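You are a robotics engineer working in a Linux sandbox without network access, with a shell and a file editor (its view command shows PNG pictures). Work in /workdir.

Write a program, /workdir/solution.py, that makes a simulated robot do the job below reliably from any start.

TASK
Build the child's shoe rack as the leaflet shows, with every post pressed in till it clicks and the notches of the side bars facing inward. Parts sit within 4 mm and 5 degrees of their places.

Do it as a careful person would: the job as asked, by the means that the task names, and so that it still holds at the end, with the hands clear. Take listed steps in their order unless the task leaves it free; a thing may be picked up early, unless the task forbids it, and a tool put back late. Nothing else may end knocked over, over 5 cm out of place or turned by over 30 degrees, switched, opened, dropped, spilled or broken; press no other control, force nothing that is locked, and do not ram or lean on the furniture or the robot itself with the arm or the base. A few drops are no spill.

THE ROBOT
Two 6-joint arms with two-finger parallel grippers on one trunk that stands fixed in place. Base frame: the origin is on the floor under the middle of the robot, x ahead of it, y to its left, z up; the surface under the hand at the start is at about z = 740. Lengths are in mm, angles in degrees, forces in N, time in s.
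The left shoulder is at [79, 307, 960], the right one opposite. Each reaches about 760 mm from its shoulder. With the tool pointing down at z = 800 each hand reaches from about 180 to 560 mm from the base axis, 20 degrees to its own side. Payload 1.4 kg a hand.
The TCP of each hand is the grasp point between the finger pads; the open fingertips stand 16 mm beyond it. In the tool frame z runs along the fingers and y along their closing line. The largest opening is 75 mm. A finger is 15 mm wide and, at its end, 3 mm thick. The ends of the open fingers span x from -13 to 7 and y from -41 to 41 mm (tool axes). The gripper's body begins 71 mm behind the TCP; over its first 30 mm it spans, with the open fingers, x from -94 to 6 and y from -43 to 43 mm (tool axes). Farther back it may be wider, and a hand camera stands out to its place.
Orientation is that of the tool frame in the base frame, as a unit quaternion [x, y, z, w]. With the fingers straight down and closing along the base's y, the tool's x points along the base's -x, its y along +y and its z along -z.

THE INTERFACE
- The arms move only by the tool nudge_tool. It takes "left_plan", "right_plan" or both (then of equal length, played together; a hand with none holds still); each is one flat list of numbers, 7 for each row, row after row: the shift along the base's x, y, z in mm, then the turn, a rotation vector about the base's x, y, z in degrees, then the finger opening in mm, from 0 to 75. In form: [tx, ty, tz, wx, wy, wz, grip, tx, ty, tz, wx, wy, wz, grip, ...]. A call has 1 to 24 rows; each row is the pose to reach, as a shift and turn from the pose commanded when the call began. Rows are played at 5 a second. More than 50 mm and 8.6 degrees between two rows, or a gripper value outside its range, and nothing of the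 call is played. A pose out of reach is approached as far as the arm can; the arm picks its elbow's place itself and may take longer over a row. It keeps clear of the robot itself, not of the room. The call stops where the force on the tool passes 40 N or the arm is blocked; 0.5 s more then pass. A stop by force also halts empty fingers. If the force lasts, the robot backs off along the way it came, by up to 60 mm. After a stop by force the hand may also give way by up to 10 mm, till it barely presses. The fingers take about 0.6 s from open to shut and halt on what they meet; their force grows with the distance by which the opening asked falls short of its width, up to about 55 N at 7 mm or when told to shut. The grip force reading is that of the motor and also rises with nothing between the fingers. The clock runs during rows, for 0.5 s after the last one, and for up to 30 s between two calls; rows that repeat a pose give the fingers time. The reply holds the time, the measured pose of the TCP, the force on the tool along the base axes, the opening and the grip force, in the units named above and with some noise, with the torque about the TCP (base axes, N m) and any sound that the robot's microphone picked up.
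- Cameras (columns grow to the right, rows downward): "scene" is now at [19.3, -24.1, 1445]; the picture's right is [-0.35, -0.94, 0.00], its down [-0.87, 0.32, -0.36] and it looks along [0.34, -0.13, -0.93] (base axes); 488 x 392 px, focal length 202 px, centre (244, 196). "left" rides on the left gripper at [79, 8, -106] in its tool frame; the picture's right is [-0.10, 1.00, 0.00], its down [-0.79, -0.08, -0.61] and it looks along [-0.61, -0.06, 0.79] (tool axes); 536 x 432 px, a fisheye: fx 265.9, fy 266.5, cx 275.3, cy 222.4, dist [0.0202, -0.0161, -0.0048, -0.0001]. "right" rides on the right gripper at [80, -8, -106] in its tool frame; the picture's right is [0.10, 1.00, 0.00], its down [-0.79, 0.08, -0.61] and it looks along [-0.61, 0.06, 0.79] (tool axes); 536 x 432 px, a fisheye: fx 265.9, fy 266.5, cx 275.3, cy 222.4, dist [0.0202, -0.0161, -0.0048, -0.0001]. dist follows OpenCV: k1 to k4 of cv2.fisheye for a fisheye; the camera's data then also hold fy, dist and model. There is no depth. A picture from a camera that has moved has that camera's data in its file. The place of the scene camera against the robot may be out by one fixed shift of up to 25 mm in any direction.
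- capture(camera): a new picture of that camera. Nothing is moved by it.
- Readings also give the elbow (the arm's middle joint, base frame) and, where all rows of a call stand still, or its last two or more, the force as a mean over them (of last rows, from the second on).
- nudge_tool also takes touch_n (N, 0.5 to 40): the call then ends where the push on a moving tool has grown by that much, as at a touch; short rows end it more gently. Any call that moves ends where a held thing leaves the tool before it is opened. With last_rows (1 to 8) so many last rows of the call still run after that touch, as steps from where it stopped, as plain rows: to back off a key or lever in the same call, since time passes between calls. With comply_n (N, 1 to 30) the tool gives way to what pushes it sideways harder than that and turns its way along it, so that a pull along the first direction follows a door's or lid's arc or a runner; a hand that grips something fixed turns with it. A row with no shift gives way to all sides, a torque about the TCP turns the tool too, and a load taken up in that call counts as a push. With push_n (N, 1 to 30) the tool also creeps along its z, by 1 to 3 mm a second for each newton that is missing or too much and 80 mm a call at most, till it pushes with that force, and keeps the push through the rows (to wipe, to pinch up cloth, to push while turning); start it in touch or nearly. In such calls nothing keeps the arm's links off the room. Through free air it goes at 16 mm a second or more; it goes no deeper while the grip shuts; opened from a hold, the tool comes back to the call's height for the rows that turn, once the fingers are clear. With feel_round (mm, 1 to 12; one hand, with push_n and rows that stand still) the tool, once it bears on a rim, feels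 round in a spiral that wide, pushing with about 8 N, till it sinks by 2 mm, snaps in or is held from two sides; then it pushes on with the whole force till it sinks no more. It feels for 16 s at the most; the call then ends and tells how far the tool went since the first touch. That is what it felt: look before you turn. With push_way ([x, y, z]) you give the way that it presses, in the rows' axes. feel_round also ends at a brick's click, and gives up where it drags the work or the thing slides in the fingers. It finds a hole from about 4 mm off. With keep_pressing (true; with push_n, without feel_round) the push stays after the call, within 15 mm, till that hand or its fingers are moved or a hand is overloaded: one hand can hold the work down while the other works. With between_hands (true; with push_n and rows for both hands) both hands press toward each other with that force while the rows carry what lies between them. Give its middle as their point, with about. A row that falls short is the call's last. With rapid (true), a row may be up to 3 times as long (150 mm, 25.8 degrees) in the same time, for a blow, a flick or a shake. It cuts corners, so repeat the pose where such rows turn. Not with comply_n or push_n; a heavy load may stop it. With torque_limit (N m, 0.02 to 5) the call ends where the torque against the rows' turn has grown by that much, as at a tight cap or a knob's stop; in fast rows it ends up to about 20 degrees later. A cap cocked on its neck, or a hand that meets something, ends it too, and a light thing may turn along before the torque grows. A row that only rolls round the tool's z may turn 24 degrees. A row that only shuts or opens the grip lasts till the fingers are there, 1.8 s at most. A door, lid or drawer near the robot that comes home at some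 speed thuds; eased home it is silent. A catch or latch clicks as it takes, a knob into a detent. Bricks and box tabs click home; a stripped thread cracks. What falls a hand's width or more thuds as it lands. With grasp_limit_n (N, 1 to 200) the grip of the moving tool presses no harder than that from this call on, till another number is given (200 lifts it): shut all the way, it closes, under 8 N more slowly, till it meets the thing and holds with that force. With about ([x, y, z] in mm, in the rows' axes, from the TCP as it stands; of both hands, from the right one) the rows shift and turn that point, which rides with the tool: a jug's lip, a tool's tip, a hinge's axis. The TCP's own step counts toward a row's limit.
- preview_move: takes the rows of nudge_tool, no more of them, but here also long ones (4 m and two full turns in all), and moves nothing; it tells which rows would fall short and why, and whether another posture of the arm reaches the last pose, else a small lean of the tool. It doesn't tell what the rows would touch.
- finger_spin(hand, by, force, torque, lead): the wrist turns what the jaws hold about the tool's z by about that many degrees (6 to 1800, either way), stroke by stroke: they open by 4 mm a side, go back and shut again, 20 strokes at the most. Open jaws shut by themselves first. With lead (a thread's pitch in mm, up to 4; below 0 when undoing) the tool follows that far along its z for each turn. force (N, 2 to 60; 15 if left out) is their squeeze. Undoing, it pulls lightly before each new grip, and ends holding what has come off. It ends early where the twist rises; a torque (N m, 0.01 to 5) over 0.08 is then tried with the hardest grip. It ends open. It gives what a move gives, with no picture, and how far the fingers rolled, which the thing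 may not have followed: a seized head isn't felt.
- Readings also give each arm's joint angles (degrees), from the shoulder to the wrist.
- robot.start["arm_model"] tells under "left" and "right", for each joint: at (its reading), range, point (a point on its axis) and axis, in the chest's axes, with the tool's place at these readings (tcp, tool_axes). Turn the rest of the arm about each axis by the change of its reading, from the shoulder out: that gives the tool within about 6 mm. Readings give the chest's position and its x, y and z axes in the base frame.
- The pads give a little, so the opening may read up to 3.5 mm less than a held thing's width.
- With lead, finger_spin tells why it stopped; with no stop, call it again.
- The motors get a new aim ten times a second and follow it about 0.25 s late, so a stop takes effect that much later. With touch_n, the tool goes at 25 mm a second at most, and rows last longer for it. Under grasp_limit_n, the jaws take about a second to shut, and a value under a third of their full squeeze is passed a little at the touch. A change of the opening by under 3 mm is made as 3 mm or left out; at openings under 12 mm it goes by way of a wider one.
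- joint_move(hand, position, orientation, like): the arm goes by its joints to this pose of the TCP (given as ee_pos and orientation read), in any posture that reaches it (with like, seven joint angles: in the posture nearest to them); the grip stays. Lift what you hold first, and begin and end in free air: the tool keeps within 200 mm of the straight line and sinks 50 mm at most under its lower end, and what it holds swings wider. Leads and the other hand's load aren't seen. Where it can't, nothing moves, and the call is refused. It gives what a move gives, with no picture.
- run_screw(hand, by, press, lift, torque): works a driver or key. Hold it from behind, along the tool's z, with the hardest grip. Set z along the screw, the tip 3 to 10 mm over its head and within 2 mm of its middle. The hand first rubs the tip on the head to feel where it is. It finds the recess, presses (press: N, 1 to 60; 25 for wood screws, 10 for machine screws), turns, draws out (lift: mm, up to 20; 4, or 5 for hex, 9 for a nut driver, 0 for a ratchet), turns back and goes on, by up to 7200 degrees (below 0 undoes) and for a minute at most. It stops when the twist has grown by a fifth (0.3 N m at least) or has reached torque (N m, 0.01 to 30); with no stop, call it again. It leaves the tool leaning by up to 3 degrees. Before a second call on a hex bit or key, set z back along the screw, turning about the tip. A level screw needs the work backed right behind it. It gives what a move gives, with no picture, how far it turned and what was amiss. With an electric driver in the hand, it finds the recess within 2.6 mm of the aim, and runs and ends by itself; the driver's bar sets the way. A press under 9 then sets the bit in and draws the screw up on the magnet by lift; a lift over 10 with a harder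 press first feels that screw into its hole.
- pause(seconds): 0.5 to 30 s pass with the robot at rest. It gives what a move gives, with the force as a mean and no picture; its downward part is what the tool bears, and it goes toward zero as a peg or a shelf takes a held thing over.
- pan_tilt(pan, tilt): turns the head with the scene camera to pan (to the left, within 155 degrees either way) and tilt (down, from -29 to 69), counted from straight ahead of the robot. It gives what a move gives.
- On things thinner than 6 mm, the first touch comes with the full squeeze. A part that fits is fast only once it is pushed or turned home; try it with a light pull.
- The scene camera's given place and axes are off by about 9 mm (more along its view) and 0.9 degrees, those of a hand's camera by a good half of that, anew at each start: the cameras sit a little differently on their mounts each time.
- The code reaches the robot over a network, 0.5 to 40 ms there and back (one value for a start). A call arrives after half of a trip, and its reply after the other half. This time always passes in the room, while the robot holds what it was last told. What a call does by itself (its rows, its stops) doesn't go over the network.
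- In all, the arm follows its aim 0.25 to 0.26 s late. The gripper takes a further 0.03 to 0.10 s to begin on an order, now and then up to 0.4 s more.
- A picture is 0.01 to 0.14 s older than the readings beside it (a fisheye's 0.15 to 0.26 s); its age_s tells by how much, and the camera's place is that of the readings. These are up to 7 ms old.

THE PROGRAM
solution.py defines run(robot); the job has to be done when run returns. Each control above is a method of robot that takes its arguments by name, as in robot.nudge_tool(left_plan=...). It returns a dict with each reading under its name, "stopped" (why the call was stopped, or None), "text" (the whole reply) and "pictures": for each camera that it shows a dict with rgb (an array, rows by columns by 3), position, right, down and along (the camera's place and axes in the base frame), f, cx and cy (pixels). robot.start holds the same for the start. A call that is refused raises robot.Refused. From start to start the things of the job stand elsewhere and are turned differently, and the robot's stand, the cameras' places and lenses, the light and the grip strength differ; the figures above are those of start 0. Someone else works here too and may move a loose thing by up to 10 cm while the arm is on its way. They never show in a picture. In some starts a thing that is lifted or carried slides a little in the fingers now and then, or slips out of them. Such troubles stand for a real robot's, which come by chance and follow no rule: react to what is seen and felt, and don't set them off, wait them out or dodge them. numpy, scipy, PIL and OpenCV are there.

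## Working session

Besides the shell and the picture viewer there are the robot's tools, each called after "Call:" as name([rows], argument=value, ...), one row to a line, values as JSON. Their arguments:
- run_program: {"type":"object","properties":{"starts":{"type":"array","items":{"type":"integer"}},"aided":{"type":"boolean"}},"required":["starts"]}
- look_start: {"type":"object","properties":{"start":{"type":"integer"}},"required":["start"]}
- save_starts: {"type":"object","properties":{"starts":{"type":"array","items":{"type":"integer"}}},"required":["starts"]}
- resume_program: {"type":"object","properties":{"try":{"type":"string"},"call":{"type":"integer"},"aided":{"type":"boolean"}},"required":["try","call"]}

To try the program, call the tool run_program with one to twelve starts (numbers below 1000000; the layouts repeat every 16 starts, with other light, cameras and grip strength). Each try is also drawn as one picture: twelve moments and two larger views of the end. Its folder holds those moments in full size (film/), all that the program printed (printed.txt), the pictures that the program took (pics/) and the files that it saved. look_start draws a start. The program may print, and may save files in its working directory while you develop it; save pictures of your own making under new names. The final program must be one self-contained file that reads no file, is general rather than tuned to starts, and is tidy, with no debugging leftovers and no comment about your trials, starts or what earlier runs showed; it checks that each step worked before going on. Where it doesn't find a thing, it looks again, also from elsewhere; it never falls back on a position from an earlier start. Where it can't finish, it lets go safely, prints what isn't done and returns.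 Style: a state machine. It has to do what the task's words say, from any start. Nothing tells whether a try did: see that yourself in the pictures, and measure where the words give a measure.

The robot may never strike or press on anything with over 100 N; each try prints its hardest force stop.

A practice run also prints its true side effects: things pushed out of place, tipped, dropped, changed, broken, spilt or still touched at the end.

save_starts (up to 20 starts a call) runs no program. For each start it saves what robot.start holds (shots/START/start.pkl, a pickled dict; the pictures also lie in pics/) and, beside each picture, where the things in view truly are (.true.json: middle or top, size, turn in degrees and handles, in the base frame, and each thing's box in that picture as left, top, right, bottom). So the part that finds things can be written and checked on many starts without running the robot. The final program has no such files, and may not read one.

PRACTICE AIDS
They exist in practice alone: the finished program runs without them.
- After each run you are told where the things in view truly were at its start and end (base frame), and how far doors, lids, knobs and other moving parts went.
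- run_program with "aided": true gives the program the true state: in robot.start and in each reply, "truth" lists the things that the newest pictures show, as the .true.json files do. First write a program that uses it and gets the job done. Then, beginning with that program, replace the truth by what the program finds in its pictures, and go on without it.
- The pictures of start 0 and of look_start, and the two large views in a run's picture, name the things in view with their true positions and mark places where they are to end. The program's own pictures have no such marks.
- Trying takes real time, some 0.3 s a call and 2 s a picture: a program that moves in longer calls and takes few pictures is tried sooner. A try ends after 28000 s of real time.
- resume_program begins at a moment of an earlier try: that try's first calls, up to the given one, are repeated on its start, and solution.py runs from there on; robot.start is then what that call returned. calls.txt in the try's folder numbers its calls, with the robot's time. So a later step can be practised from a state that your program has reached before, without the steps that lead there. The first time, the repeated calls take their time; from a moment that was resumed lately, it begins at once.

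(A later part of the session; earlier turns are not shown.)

View /workdir/v/a.png

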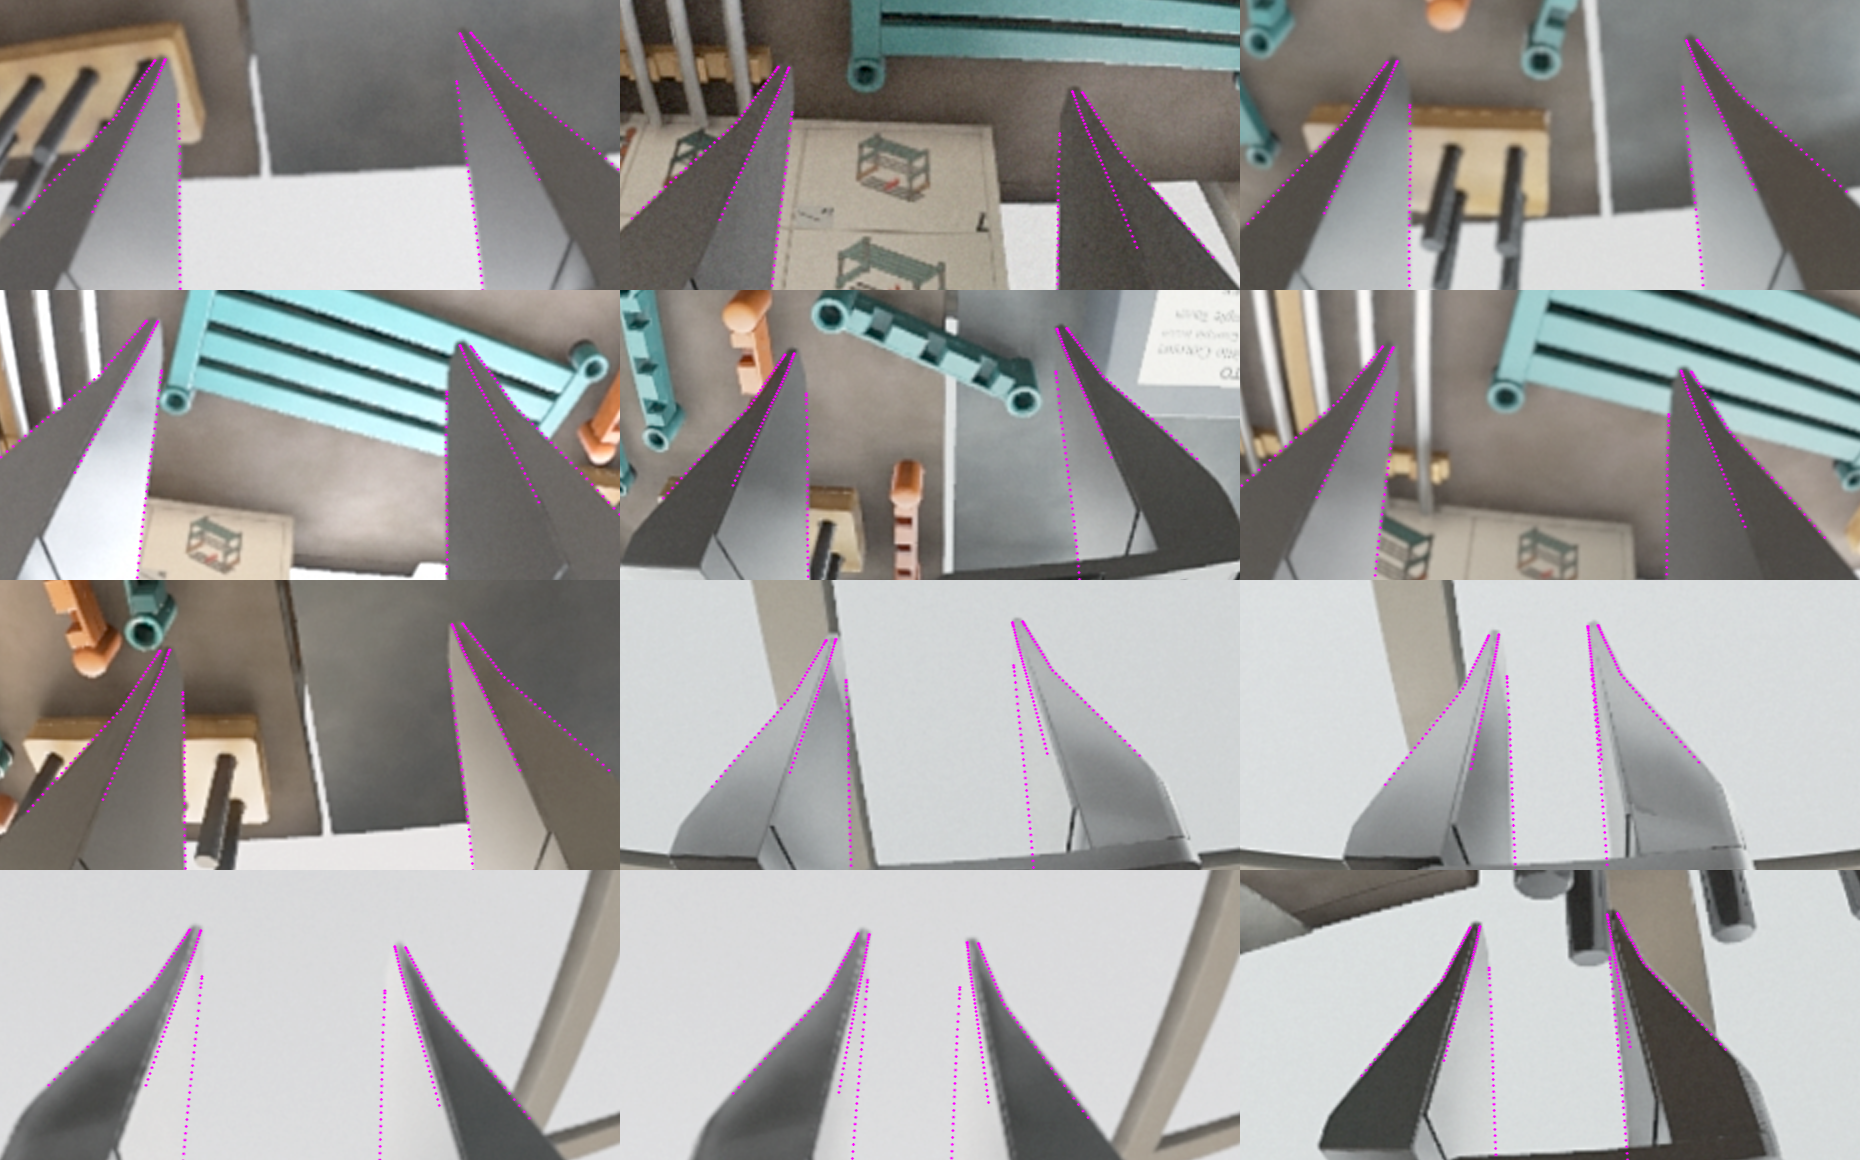

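```bash
cd /workdir/dev; python - <<'EOF'
s=open('t12.py').read()
s=s.replace("par=np.array([[1.5,2.3,3.8,5.4,7,12,17.5,22],[4,4,4,4,4,4,4,4],[6.5]*8,[-6,-12,-17,-22,-27,-35,-43,-52]],float)","par=np.array([[2.8,3.2,4.2,5.5,6.5,10.5,15,19.2],[5.]*8,[.3,.3,.3,.4,.6,1,1.5,2],[-9,-12,-18,-23,-28,-35,-43,-50]],float)")
s=s.replace("np.c_[f(2),s*g/2+0*zs,zs]","np.c_[f(1),s*(g/2+f(2)),zs]").replace("np.diff(p[1]),np.diff(p[2])*2]","np.diff(p[1])*3,np.diff(p[2],2)*2,d.mean(0)[:3]*3]").replace("[[5],[2],[.7],[10]]","[[5],[2],[2],[10]]")
s=s.replace("(5,4,3,2.5,2,2,1.5)","(5,4,3,3,2.5,2,2,2,1.5)").replace("max_nfev=4","max_nfev=6")
open('t12.py','w').write(s)
EOF
time python t12.py
```

```text
[[ -8.45   0.28  -0.54  -8.01  -5.52   2.22   2.09 -10.46   1.63  -2.13  -0.02  -5.57   5.62  -2.98  -2.29  -5.29  -2.49   5.12   0.79  -9.34  -3.65   3.07  -0.61   3.52   5.34
   -8.69  -2.18   1.79   0.47   1.38  -0.33  -5.07]
 [ -0.83  -0.03  -1.06   1.79   2.47   4.81   2.22   1.02   1.16   4.23   1.     1.55   4.57  -3.72  -0.23   3.53   4.78  -2.51   0.08  -0.09  -0.36   1.71  -1.07   2.67  -3.5
   -5.18   0.79   2.84   4.06  -2.14  -1.04   0.49]
 [  6.07   7.81 -10.61   8.87   3.52  -8.77   6.83   7.03  -8.78   8.16  -5.     5.71  -2.91  13.16  -6.84   0.71   0.97  -8.52   0.61   5.45   4.75  -5.36  -5.61  -2.55 -11.33
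    8.87   5.97   6.22  -4.39   1.23   2.19  -6.48]]
5 0.3383574785698348
4 0.28085364965761195
3 0.25782903124593515
3 0.255251270919434
2.5 0.25264465891868615
2 0.2521849607376062
2 0.25195957413600595
2 0.25179824415315266
1.5 0.24958863734936176
[[  2.79   3.13   4.24   5.71   6.84  11.09  16.14  20.24]
 [  5.36   5.66   5.73   5.72   5.68   5.75   5.78   5.78]
 [  0.     0.11   0.05   0.31   0.8    1.43   2.15   2.78]
 [ -6.4   -9.23 -15.89 -21.54 -26.06 -32.88 -40.6  -47.77]]
[-0.35  0.95  0.61  0.   -0.08  0.01] [4.52 2.52 6.34 0.25 0.35 0.31]
[[ 3.49  2.51 -7.5  -0.52 -0.34  0.11]
 [-1.57  3.19  6.64  0.51  0.28 -0.11]]
real	1m0.372s
user	1m7.550s
sys	0m0.633s
```

View /workdir/v/a.png

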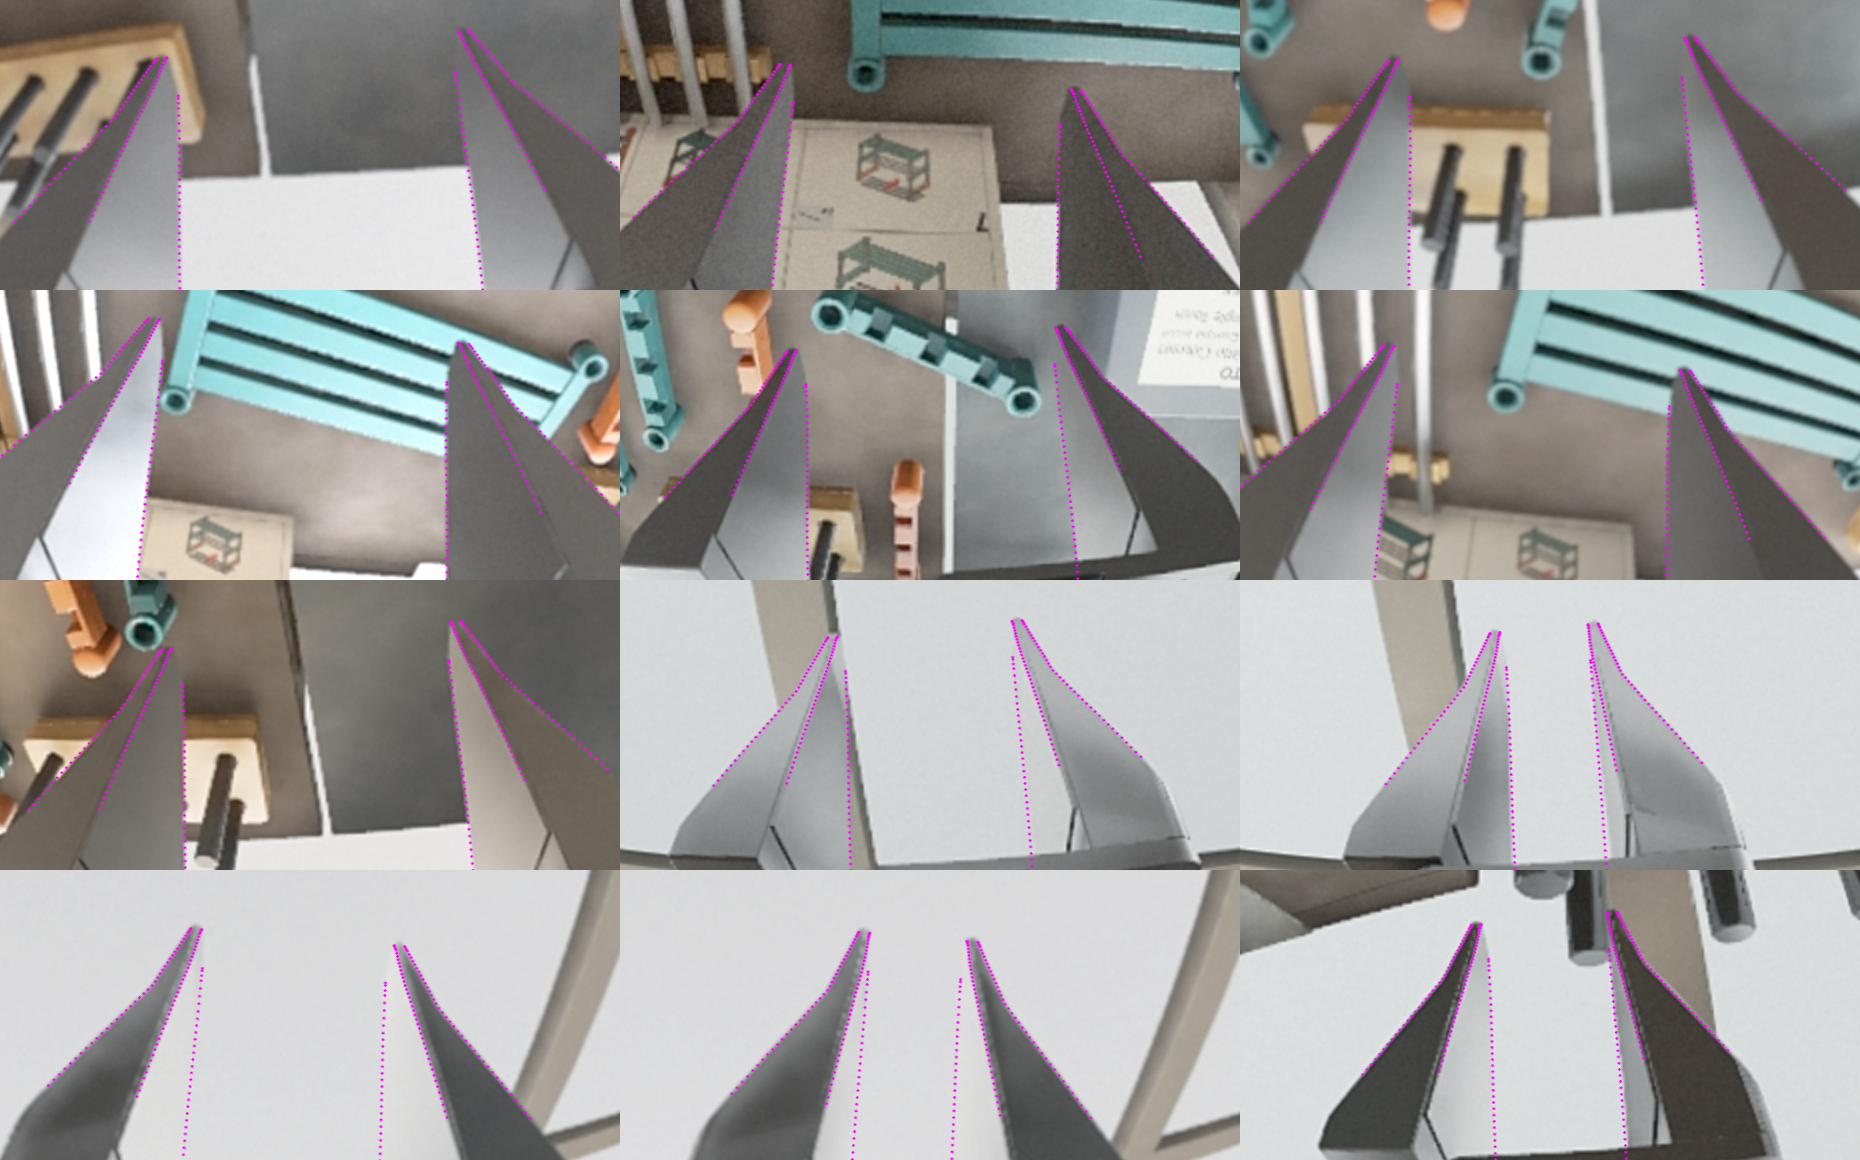

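```bash
mkdir -p /workdir/src; cd /workdir; cat > src/a_geometry.py <<'EOF'
"""Builds the child's shoe rack with two soft arms and their hand cameras.

Lengths are in mm, forces in N and angles in radians unless a name or a call says degrees.
Poses are 4 x 4 matrices in the base frame; small changes of pose are twists (shift, turn).
"""
import itertools

import cv2
import numpy as np
from scipy.ndimage import gaussian_filter1d, maximum_filter
from scipy.spatial import ConvexHull
from scipy.spatial.transform import Rotation

HANDS = ("left", "right")
OTHER = {"left": "right", "right": "left"}
TABLE = 740.0
DEG = np.pi / 180
UP = np.array([0.0, 0.0, 1.0])


class Trouble(Exception):
    """A step did not work; the state machine decides what to try next."""


# ---------------------------------------------------------------- geometry

def norm(v):
    return np.linalg.norm(v, axis=-1)


def unit(v):
    v = np.asarray(v, float)
    return v / (norm(v)[..., None] + 1e-12)


def hat(w):
    return np.array([[0, -w[2], w[1]], [w[2], 0, -w[0]], [-w[1], w[0], 0.0]])


def expm(w):
    angle = np.sqrt(w[0] ** 2 + w[1] ** 2 + w[2] ** 2)
    if angle < 1e-12:
        return np.eye(3)
    K = hat(np.asarray(w) / angle)
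    return np.eye(3) + np.sin(angle) * K + (1 - np.cos(angle)) * K @ K


def logm(R):
    return Rotation.from_matrix(R).as_rotvec()


def pose(R, p):
    T = np.eye(4)
    T[:3, :3], T[:3, 3] = R, p
    return T


def at(x, y=0.0, z=0.0):
    return pose(np.eye(3), [x, y, z])


def turn(axis, degrees):
    return pose(expm(degrees * DEG * np.eye(3)["xyz".index(axis)]), 0)


def twist(d):
    return pose(expm(d[3:]), d[:3])


def inv(T):
    R = T[:3, :3].T
    return pose(R, -R @ T[:3, 3])


def apply(T, P):
    return np.asarray(P, float) @ np.swapaxes(T[..., :3, :3], -1, -2) + (T[:3, 3] if T.ndim == 2 else T[..., None, :3, 3])


def shifted(T, d):
    T = T.copy()
    T[..., :3, 3] += d
    return T


def adjoint(T):
    """Takes a twist from the axes of T to those of the base."""
    A = np.zeros((6, 6))
    A[:3, :3] = A[3:, 3:] = T[:3, :3]
    A[:3, 3:] = hat(T[:3, 3]) @ T[:3, :3]
    return A


def between(A, B):
    """Shift and turn, in base axes, that lead from pose A to pose B."""
    return np.r_[B[:3, 3] - A[:3, 3], logm(B[:3, :3] @ A[:3, :3].T)]


def aligned(a, b):
    """The smallest turn that takes direction a to direction b."""
    axis = np.cross(a, b)
    return pose(expm(unit(axis) * np.arctan2(norm(axis), a @ b)), 0)


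def tool(p, azimuth=0.0, tilt=0.0):
    """A hand at p that points down, tilted toward the azimuth (both in degrees)."""
    return at(*p) @ turn("z", azimuth) @ turn("y", 180 - tilt)


def heading(v):
    return np.arctan2(v[1], v[0]) / DEG


# ---------------------------------------------------------------- kinematics

JOINTS = [0, 1, 3, 4, 5, 6]


def turned(axis, angle, v):
    """Vectors v turned about a unit axis, for arrays of angles."""
    c, s = np.cos(angle)[..., None], np.sin(angle)[..., None]
    return v * c + np.cross(axis, v) * s + axis * (np.sum(axis * v, -1)[..., None] * (1 - c))


def angle_about(axis, a, b):
    """The angle about the axis that takes a to b."""
    along = np.sum(a * axis, -1) * np.sum(b * axis, -1)
    return np.arctan2(np.sum(axis * np.cross(a, b), -1), np.sum(a * b, -1) - along)


class Kinematics:
    """One arm: a swivel, three parallel pitch joints and two crossing wrist joints."""

    def __init__(self, start, hand):
        model, chest = start["arm_model"][hand], np.array(start["chest position"])
        self.home = np.array(model["at"])[JOINTS] * DEG
        self.limits = np.array(model["range"])[JOINTS] * DEG
        self.points = np.array(model["point"])[JOINTS] + chest
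        self.axes = unit(np.array(model["axis"])[JOINTS])
        axes = Rotation.from_matrix(np.array(model["tool_axes"]).T).as_matrix()
        self.tcp = pose(axes, model["tcp"] + chest)
        p, a = self.points, self.axes
        self.wrist = p[5] + a[5] * ((p[4] - p[5]) @ a[5])

    def frames(self, q):
        """How each link has moved from its home pose: (..., 6, 4, 4)."""
        q = np.asarray(q) - self.home
        out = np.zeros(q.shape + (4, 4))
        T = np.eye(4)
        for i in range(6):
            K = hat(self.axes[i])
            R = np.eye(3) + np.sin(q[..., i, None, None]) * K + (1 - np.cos(q[..., i, None, None])) * (K @ K)
            E = np.zeros(R.shape[:-2] + (4, 4))
            E[..., :3, :3], E[..., :3, 3], E[..., 3, 3] = R, self.points[i] - R @ self.points[i], 1
            T = out[..., i, :, :] = T @ E
        return out

    def forward(self, q):
        return self.frames(q)[..., 5, :, :] @ self.tcp

    def joint_lines(self, q):
        F = self.frames(q)
        R = F[..., :3, :3]
        return (R @ self.points[..., None])[..., 0] + F[..., :3, 3], (R @ self.axes[..., None])[..., 0]

    def jacobian(self, q, point):
        """Motion of a point that rides with the tool, and the tool's turn, for each joint."""
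        p, a = self.joint_lines(q)
        return np.swapaxes(np.concatenate([np.cross(a, np.asarray(point)[..., None, :] - p), a], -1), -1, -2)

    def weight_torque(self, q):
        """About what each joint bears of the arm's weight, in N m."""
        p, a = self.joint_lines(q)
        hand = p[5] + 0.35 * (self.forward(q)[:3, 3] - p[5])
        masses = [(1, (p[1] + p[2]) / 2, 1.2), (2, (p[2] + p[3]) / 2, 1.0), (3, p[4], 0.45), (4, p[5], 0.4),
                  (5, hand, 0.7)]
        return sum(np.sum(a * np.cross(c - p, -0.00981 * m * UP), 1) * (np.arange(6) <= link) for link, c, m in masses)

    def inverse(self, T):
        """Joint angles for an array of tool poses; NaN where the arm is too short."""
        p, a = self.points, self.axes
        M = T @ inv(self.tcp)
        R = M[..., :3, :3]
        wrist = R @ self.wrist + M[..., :3, 3] - p[0]
        q1 = angle_about(a[0], np.cross(a[0], a[1]), wrist)
        wrist, roll = turned(a[0], -q1, wrist) + p[0], turned(a[0], -q1, R @ a[5])
        yaw = unit(np.cross(a[1], roll)) * np.sign(np.cross(a[1], a[5]) @ a[4])
        pitch = angle_about(a[1], a[4], yaw)
        q5 = angle_about(yaw, turned(a[1], pitch, a[5]), roll)
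        q6 = angle_about(roll, yaw, turned(a[0], -q1, R @ a[4]))
        flat = np.eye(3) - np.outer(a[1], a[1])
        goal = (wrist - turned(a[1], pitch, self.wrist - p[3]) - p[1]) @ flat
        upper, fore = (p[2] - p[1]) @ flat, (p[3] - p[2]) @ flat
        cos = (np.sum(goal ** 2, -1) - upper @ upper - fore @ fore) / (2 * norm(upper) * norm(fore))
        bend = angle_about(a[1], upper, fore)
        q3 = np.sign(bend) * np.arccos(np.where(np.abs(cos) < 1, cos, np.nan)) - bend
        q2 = angle_about(a[1], upper + turned(a[1], q3, fore), goal)
        q = self.home + np.stack([q1, q2, q3, pitch - q2 - q3, q5, q6], -1)
        middle = self.limits.mean(1)
        return (q - middle + np.pi) % (2 * np.pi) - np.pi + middle

    def margin(self, q):
        """Distance to the nearest end of a joint's range, in degrees; a straight elbow counts as one."""
        limits = self.limits.copy()
        limits[2, 0] = 22 * DEG
        return np.nan_to_num(np.minimum(q - limits[:, 0], limits[:, 1] - q).min(-1) / DEG, nan=-90.0)
EOF
cat > dev/t13.py <<'EOF'
import sys,pickle,time; sys.path.insert(0,'/workdir/src')
from a_geometry import *
np.set_printoptions(precision=2,suppress=True,linewidth=180)
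for s in (4,7):
  st=pickle.load(open(f'/workdir/shots/{s}/start.pkl','rb'))
  for h in HANDS:
    k=Kinematics(st,h); rng=np.random.default_rng(0)
    q=np.radians(rng.uniform([-60,-20,30,-80,10,-110],[60,90,130,80,170,110],(20000,6))); T=k.forward(q); t=time.time(); q2=k.inverse(T); print(time.time()-t)
    e=np.abs(q2-q).max(1)/DEG; T2=k.forward(q2); print(np.nanpercentile(e,[50,90,99]),np.isnan(e).mean(),np.nanpercentile(norm(T2[:,:3,3]-T[:,:3,3]),[50,90,99]))
    p,a=k.points,k.axes; print(angle_about(a[1],p[2]-p[1],p[3]-p[2])/DEG,k.home/DEG,k.weight_torque(k.home))
print(st['arm_model']['left'])
EOF
python dev/t13.py
```

```text
0.02283644676208496
[0.01 0.02 0.13] 5e-05 [0.03 0.03 0.03]
89.01549320324487 [-30.46   6.51 102.78  72.37  89.66 -29.46] [ 0.    6.    5.08  0.03 -0.05 -0.  ]
0.022269487380981445
[180.   222.71 246.03] 0.20265 [0.01 0.02 0.02]
73.27788312050284 [19.95 18.56 87.04 73.49 90.87 19.17] [0.   7.77 5.17 0.1  0.02 0.  ]
0.02924799919128418
[0.01 0.02 0.12] 5e-05 [0.04 0.04 0.04]
74.57172667862271 [19.2  17.62 88.33 73.41 89.11 18.81] [ 0.    7.63  5.16  0.09  0.05 -0.  ]
0.02881598472595215
[180.01 222.71 246.04] 0.20235 [0.01 0.02 0.02]
81.04957119554672 [29.55 12.68 94.79 71.69 89.17 28.52] [ 0.    6.96  5.17  0.11  0.06 -0.  ]
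{'at': [19.2, 17.62, 0.0, 88.33, 73.41, 89.11, 18.81], 'range': [[-148.0, 173.0], [-88.0, 118.0], [0.0, 0.0], [2.0, 175.0], [-88.0, 88.0], [2.0, 178.0], [-118.0, 118.0]], 'point': [[60.0, 300.0, -40.9], [78.9, 293.4, 0.0], [78.9, 293.4, 0.0], [154.3, 267.1, 251.6], [392.4, 184.2, 242.0], [430.5, 171.0, 168.4], [393.4, 183.3, 132.7]], 'axis': [[0.0, 0.0, -1.0], [0.3288, 0.9444, 0.0], [0.0, 0.0, 0.0], [0.3288, 0.9444, 0.0], [0.3288, 0.9444, 0.0], [0.9443, -0.3288, 0.0112], [-0.0055, 0.0183, 0.9998]], 'slides': [False, False, False, False, False, False, False], 'tcp': [350.1, 181.3, 1.5], 'tool_axes': [[-1.0, 0.0069, -0.0056], [0.007, 0.9998, -0.0183], [0.0055, -0.0183, -0.9998]]}
```

```bash
cd /workdir; python - <<'EOF'
s=open('src/a_geometry.py').read()
s=s.replace("angle_about(a[0], np.cross(a[0], a[1]), wrist)","angle_about(a[0], self.wrist - p[0], wrist)")
open('src/a_geometry.py','w').write(s)
EOF
python dev/t13.py | head -12
cat > dev/exp2.py <<'EOF'
import sys,pickle; sys.path.insert(0,'/workdir/src')
from a_geometry import *
np.set_printoptions(precision=2,suppress=True,linewidth=180)
D0=np.array([.4,1.6,1.0,1.3,1.0,.95])*DEG
class Arm:
    def __init__(s,robot,h,log):
        s.robot,s.h,s.log=robot,h,log; s.k=Kinematics(robot.start,h); s.read(robot.start); s.aim=s.q.copy(); s.cmd=s.T.copy()
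    def read(s,r):
        s.r=r; h=s.h; s.T=pose(Rotation.from_quat(r[h+'_orientation']).as_matrix(),r[h+'_ee_pos']); q=np.array(r[h+'_joint angles'])[JOINTS]*DEG
        F=s.k.forward(q); W=np.array([10,10,10,1000,1000,1000.]); A=s.k.jacobian(q,F[:3,3])*W[:,None]
        s.q=q+np.linalg.solve(A.T@A+np.eye(6)/(.03*DEG)**2,A.T@(W*between(F,s.T)))
    def play(s,qs,tag,g=75):
        for i in range(0,len(qs),24):
            q0=s.q; Ts=s.k.forward(np.array(qs[i:i+24])); rows=[np.r_[between(s.cmd,T)*[1,1,1,1/DEG,1/DEG,1/DEG],g] for T in Ts]
            r=s.robot.nudge_tool(**{s.h+'_plan':np.ravel(rows).tolist()}); s.read(r); s.cmd=Ts[-1]; s.aim=qs[i:i+24][-1]
            ex=[l for l in r['text'].split('\n') if not l.startswith(('left_','right_','chest','head','t:')) and 'joints allow' not in l]
            if ex: print(tag,ex)
            if r['stopped']: s.cmd=s.T.copy(); s.aim=s.q.copy()
            s.log.append(dict(kind='move',h=s.h,tag=tag,q0=q0,q=s.q,aims=np.array(qs[i:i+24]),r={k:v for k,v in r.items() if k!='pictures'}))
    def ramp(s,qs):
        out=[];a=s.aim
        for b in qs:
            d=between(s.k.forward(a),s.k.forward(b)); n=int(max(norm(d[:3])/38,norm(d[3:])/DEG/7,np.abs(a-b).max()/DEG/7))+1
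            out+=[a+(b-a)*i/n for i in range(1,n+1)]; a=b
        return out
    def go(s,T,tag='go',hold=2):
        q=s.k.inverse(T); assert s.k.margin(q)>2,(T,q/DEG); a=q+np.sign(q-s.q)*D0; s.play(s.ramp([a])+[a]*hold,tag)
    def approach(s,T,lead,e,n,tag):
        q=s.k.inverse(T); pre=q-lead; sg=np.sign(lead)
        s.play(s.ramp([pre+np.sign(pre-s.q)*D0,pre+np.sign(pre-s.q)*D0]+[pre+e+lead*i/n for i in range(1,n+1)]+[q+e]*2),tag); return q
    def cap(s,tag,cam=None):
        c=s.robot.capture(camera=cam or s.h); s.log.append(dict(kind='pic',h=cam or s.h,pic=c['pictures'][cam or s.h],q=s.q,aim=s.aim,r={k:v for k,v in s.r.items() if k!='pictures'},truth=c.get('truth'),tag=tag))
def run(robot):
    log=[]; A={h:Arm(robot,h,log) for h in HANDS}; pickle.dump(robot.start,open('start.pkl','wb'))
    sh=np.array([o['centre'] for o in robot.start['truth'] if 'shelf' in o['name']][0])
    park={h:tool([300,sg*470,1020],sg*35,10) for h,sg in zip(HANDS,(1,-1))}
    for h in HANDS: A[h].go(park[h])
    A['left'].cap('scene','scene')
    for h,sg in zip(HANDS,(1,-1)):
        a=A[h]
        for dx,dy,z,az,tilt in[(-40,300,1000,-30,0),(-100,120,960,-10,0),(-20,60,900,-100,0),(-130,0,1040,-20,15),(-60,200,900,-60,20),(0,200,960,-110,10),(-160,180,900,-45,25),(20,380,960,-10,10)]:
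            T=tool([max(sh[0]+dx,250),sh[1]+sg*dy,z],sg*az,tilt)
            while a.k.margin(a.k.inverse(T))<6: T=shifted(T,15*unit([260-T[0,3],sg*300-T[1,3],0]))
            a.go(T,'tour'); a.cap('tour')
        for p,az,tilt in[([540,150,920],-18,30),([380,160,920],-20,25),([520,150,1000],-18,45)][:3 if h=='left' else 2]:
            T=tool([p[0]-(60 if h=='right' else 0),sg*p[1],p[2]],sg*az,tilt); a.go(shifted(T,[0,0,25]))
            lead=a.k.inverse(T)-a.k.inverse(shifted(T,[0,0,18])); m=np.array([.4,.8,.8,1,1,1])*DEG
            lead=np.where(np.abs(lead)<m,np.where(lead<-1e-4,-m,m),lead); print(h,p,'lead',lead/DEG)
            for n in(3,7):
                e=np.sign(lead)*D0
                for i,dz in enumerate((0,0,0,-7)):
                    G=shifted(T,[0,0,dz]); q=a.approach(G,lead,e,n,f'ilc{n}')
                    print('  n',n,'tip err',apply(a.T@inv(G),G[:3,3]-[0,0,100])-(G[:3,3]-[0,0,100]),'e',(a.aim-a.q)/DEG); e=a.aim-a.q
            for dz in(-12,-17):
                G=shifted(T,[0,0,dz]); q=a.k.inverse(G); a.play([q+e]*2,'cont'); print('  cont tip err',apply(a.T@inv(G),G[:3,3]-[0,0,100])-(G[:3,3]-[0,0,100]),'e',(a.aim-a.q)/DEG)
        a.go(park[h])
    pickle.dump(log,open('log.pkl','wb'))
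EOF
cat > solution.py <<'EOF'
import sys; sys.path.insert(0,'/workdir/dev')
from exp2 import run
EOF
```

```text
0.022029638290405273
[0.01 0.02 0.11] 5e-05 [0.02 0.03 0.04]
89.01549320324487 [-30.46   6.51 102.78  72.37  89.66 -29.46] [ 0.    6.    5.08  0.03 -0.05 -0.  ]
0.020865440368652344
[0.   0.01 0.04] 0.0 [0.01 0.02 0.02]
73.27788312050284 [19.95 18.56 87.04 73.49 90.87 19.17] [0.   7.77 5.17 0.1  0.02 0.  ]
0.02091526985168457
[0.01 0.03 0.1 ] 5e-05 [0.03 0.05 0.06]
74.57172667862271 [19.2  17.62 88.33 73.41 89.11 18.81] [ 0.    7.63  5.16  0.09  0.05 -0.  ]
0.02112746238708496
[0.   0.01 0.06] 5e-05 [0.01 0.01 0.02]
81.04957119554672 [29.55 12.68 94.79 71.69 89.17 28.52] [ 0.    6.96  5.17  0.11  0.06 -0.  ]
```

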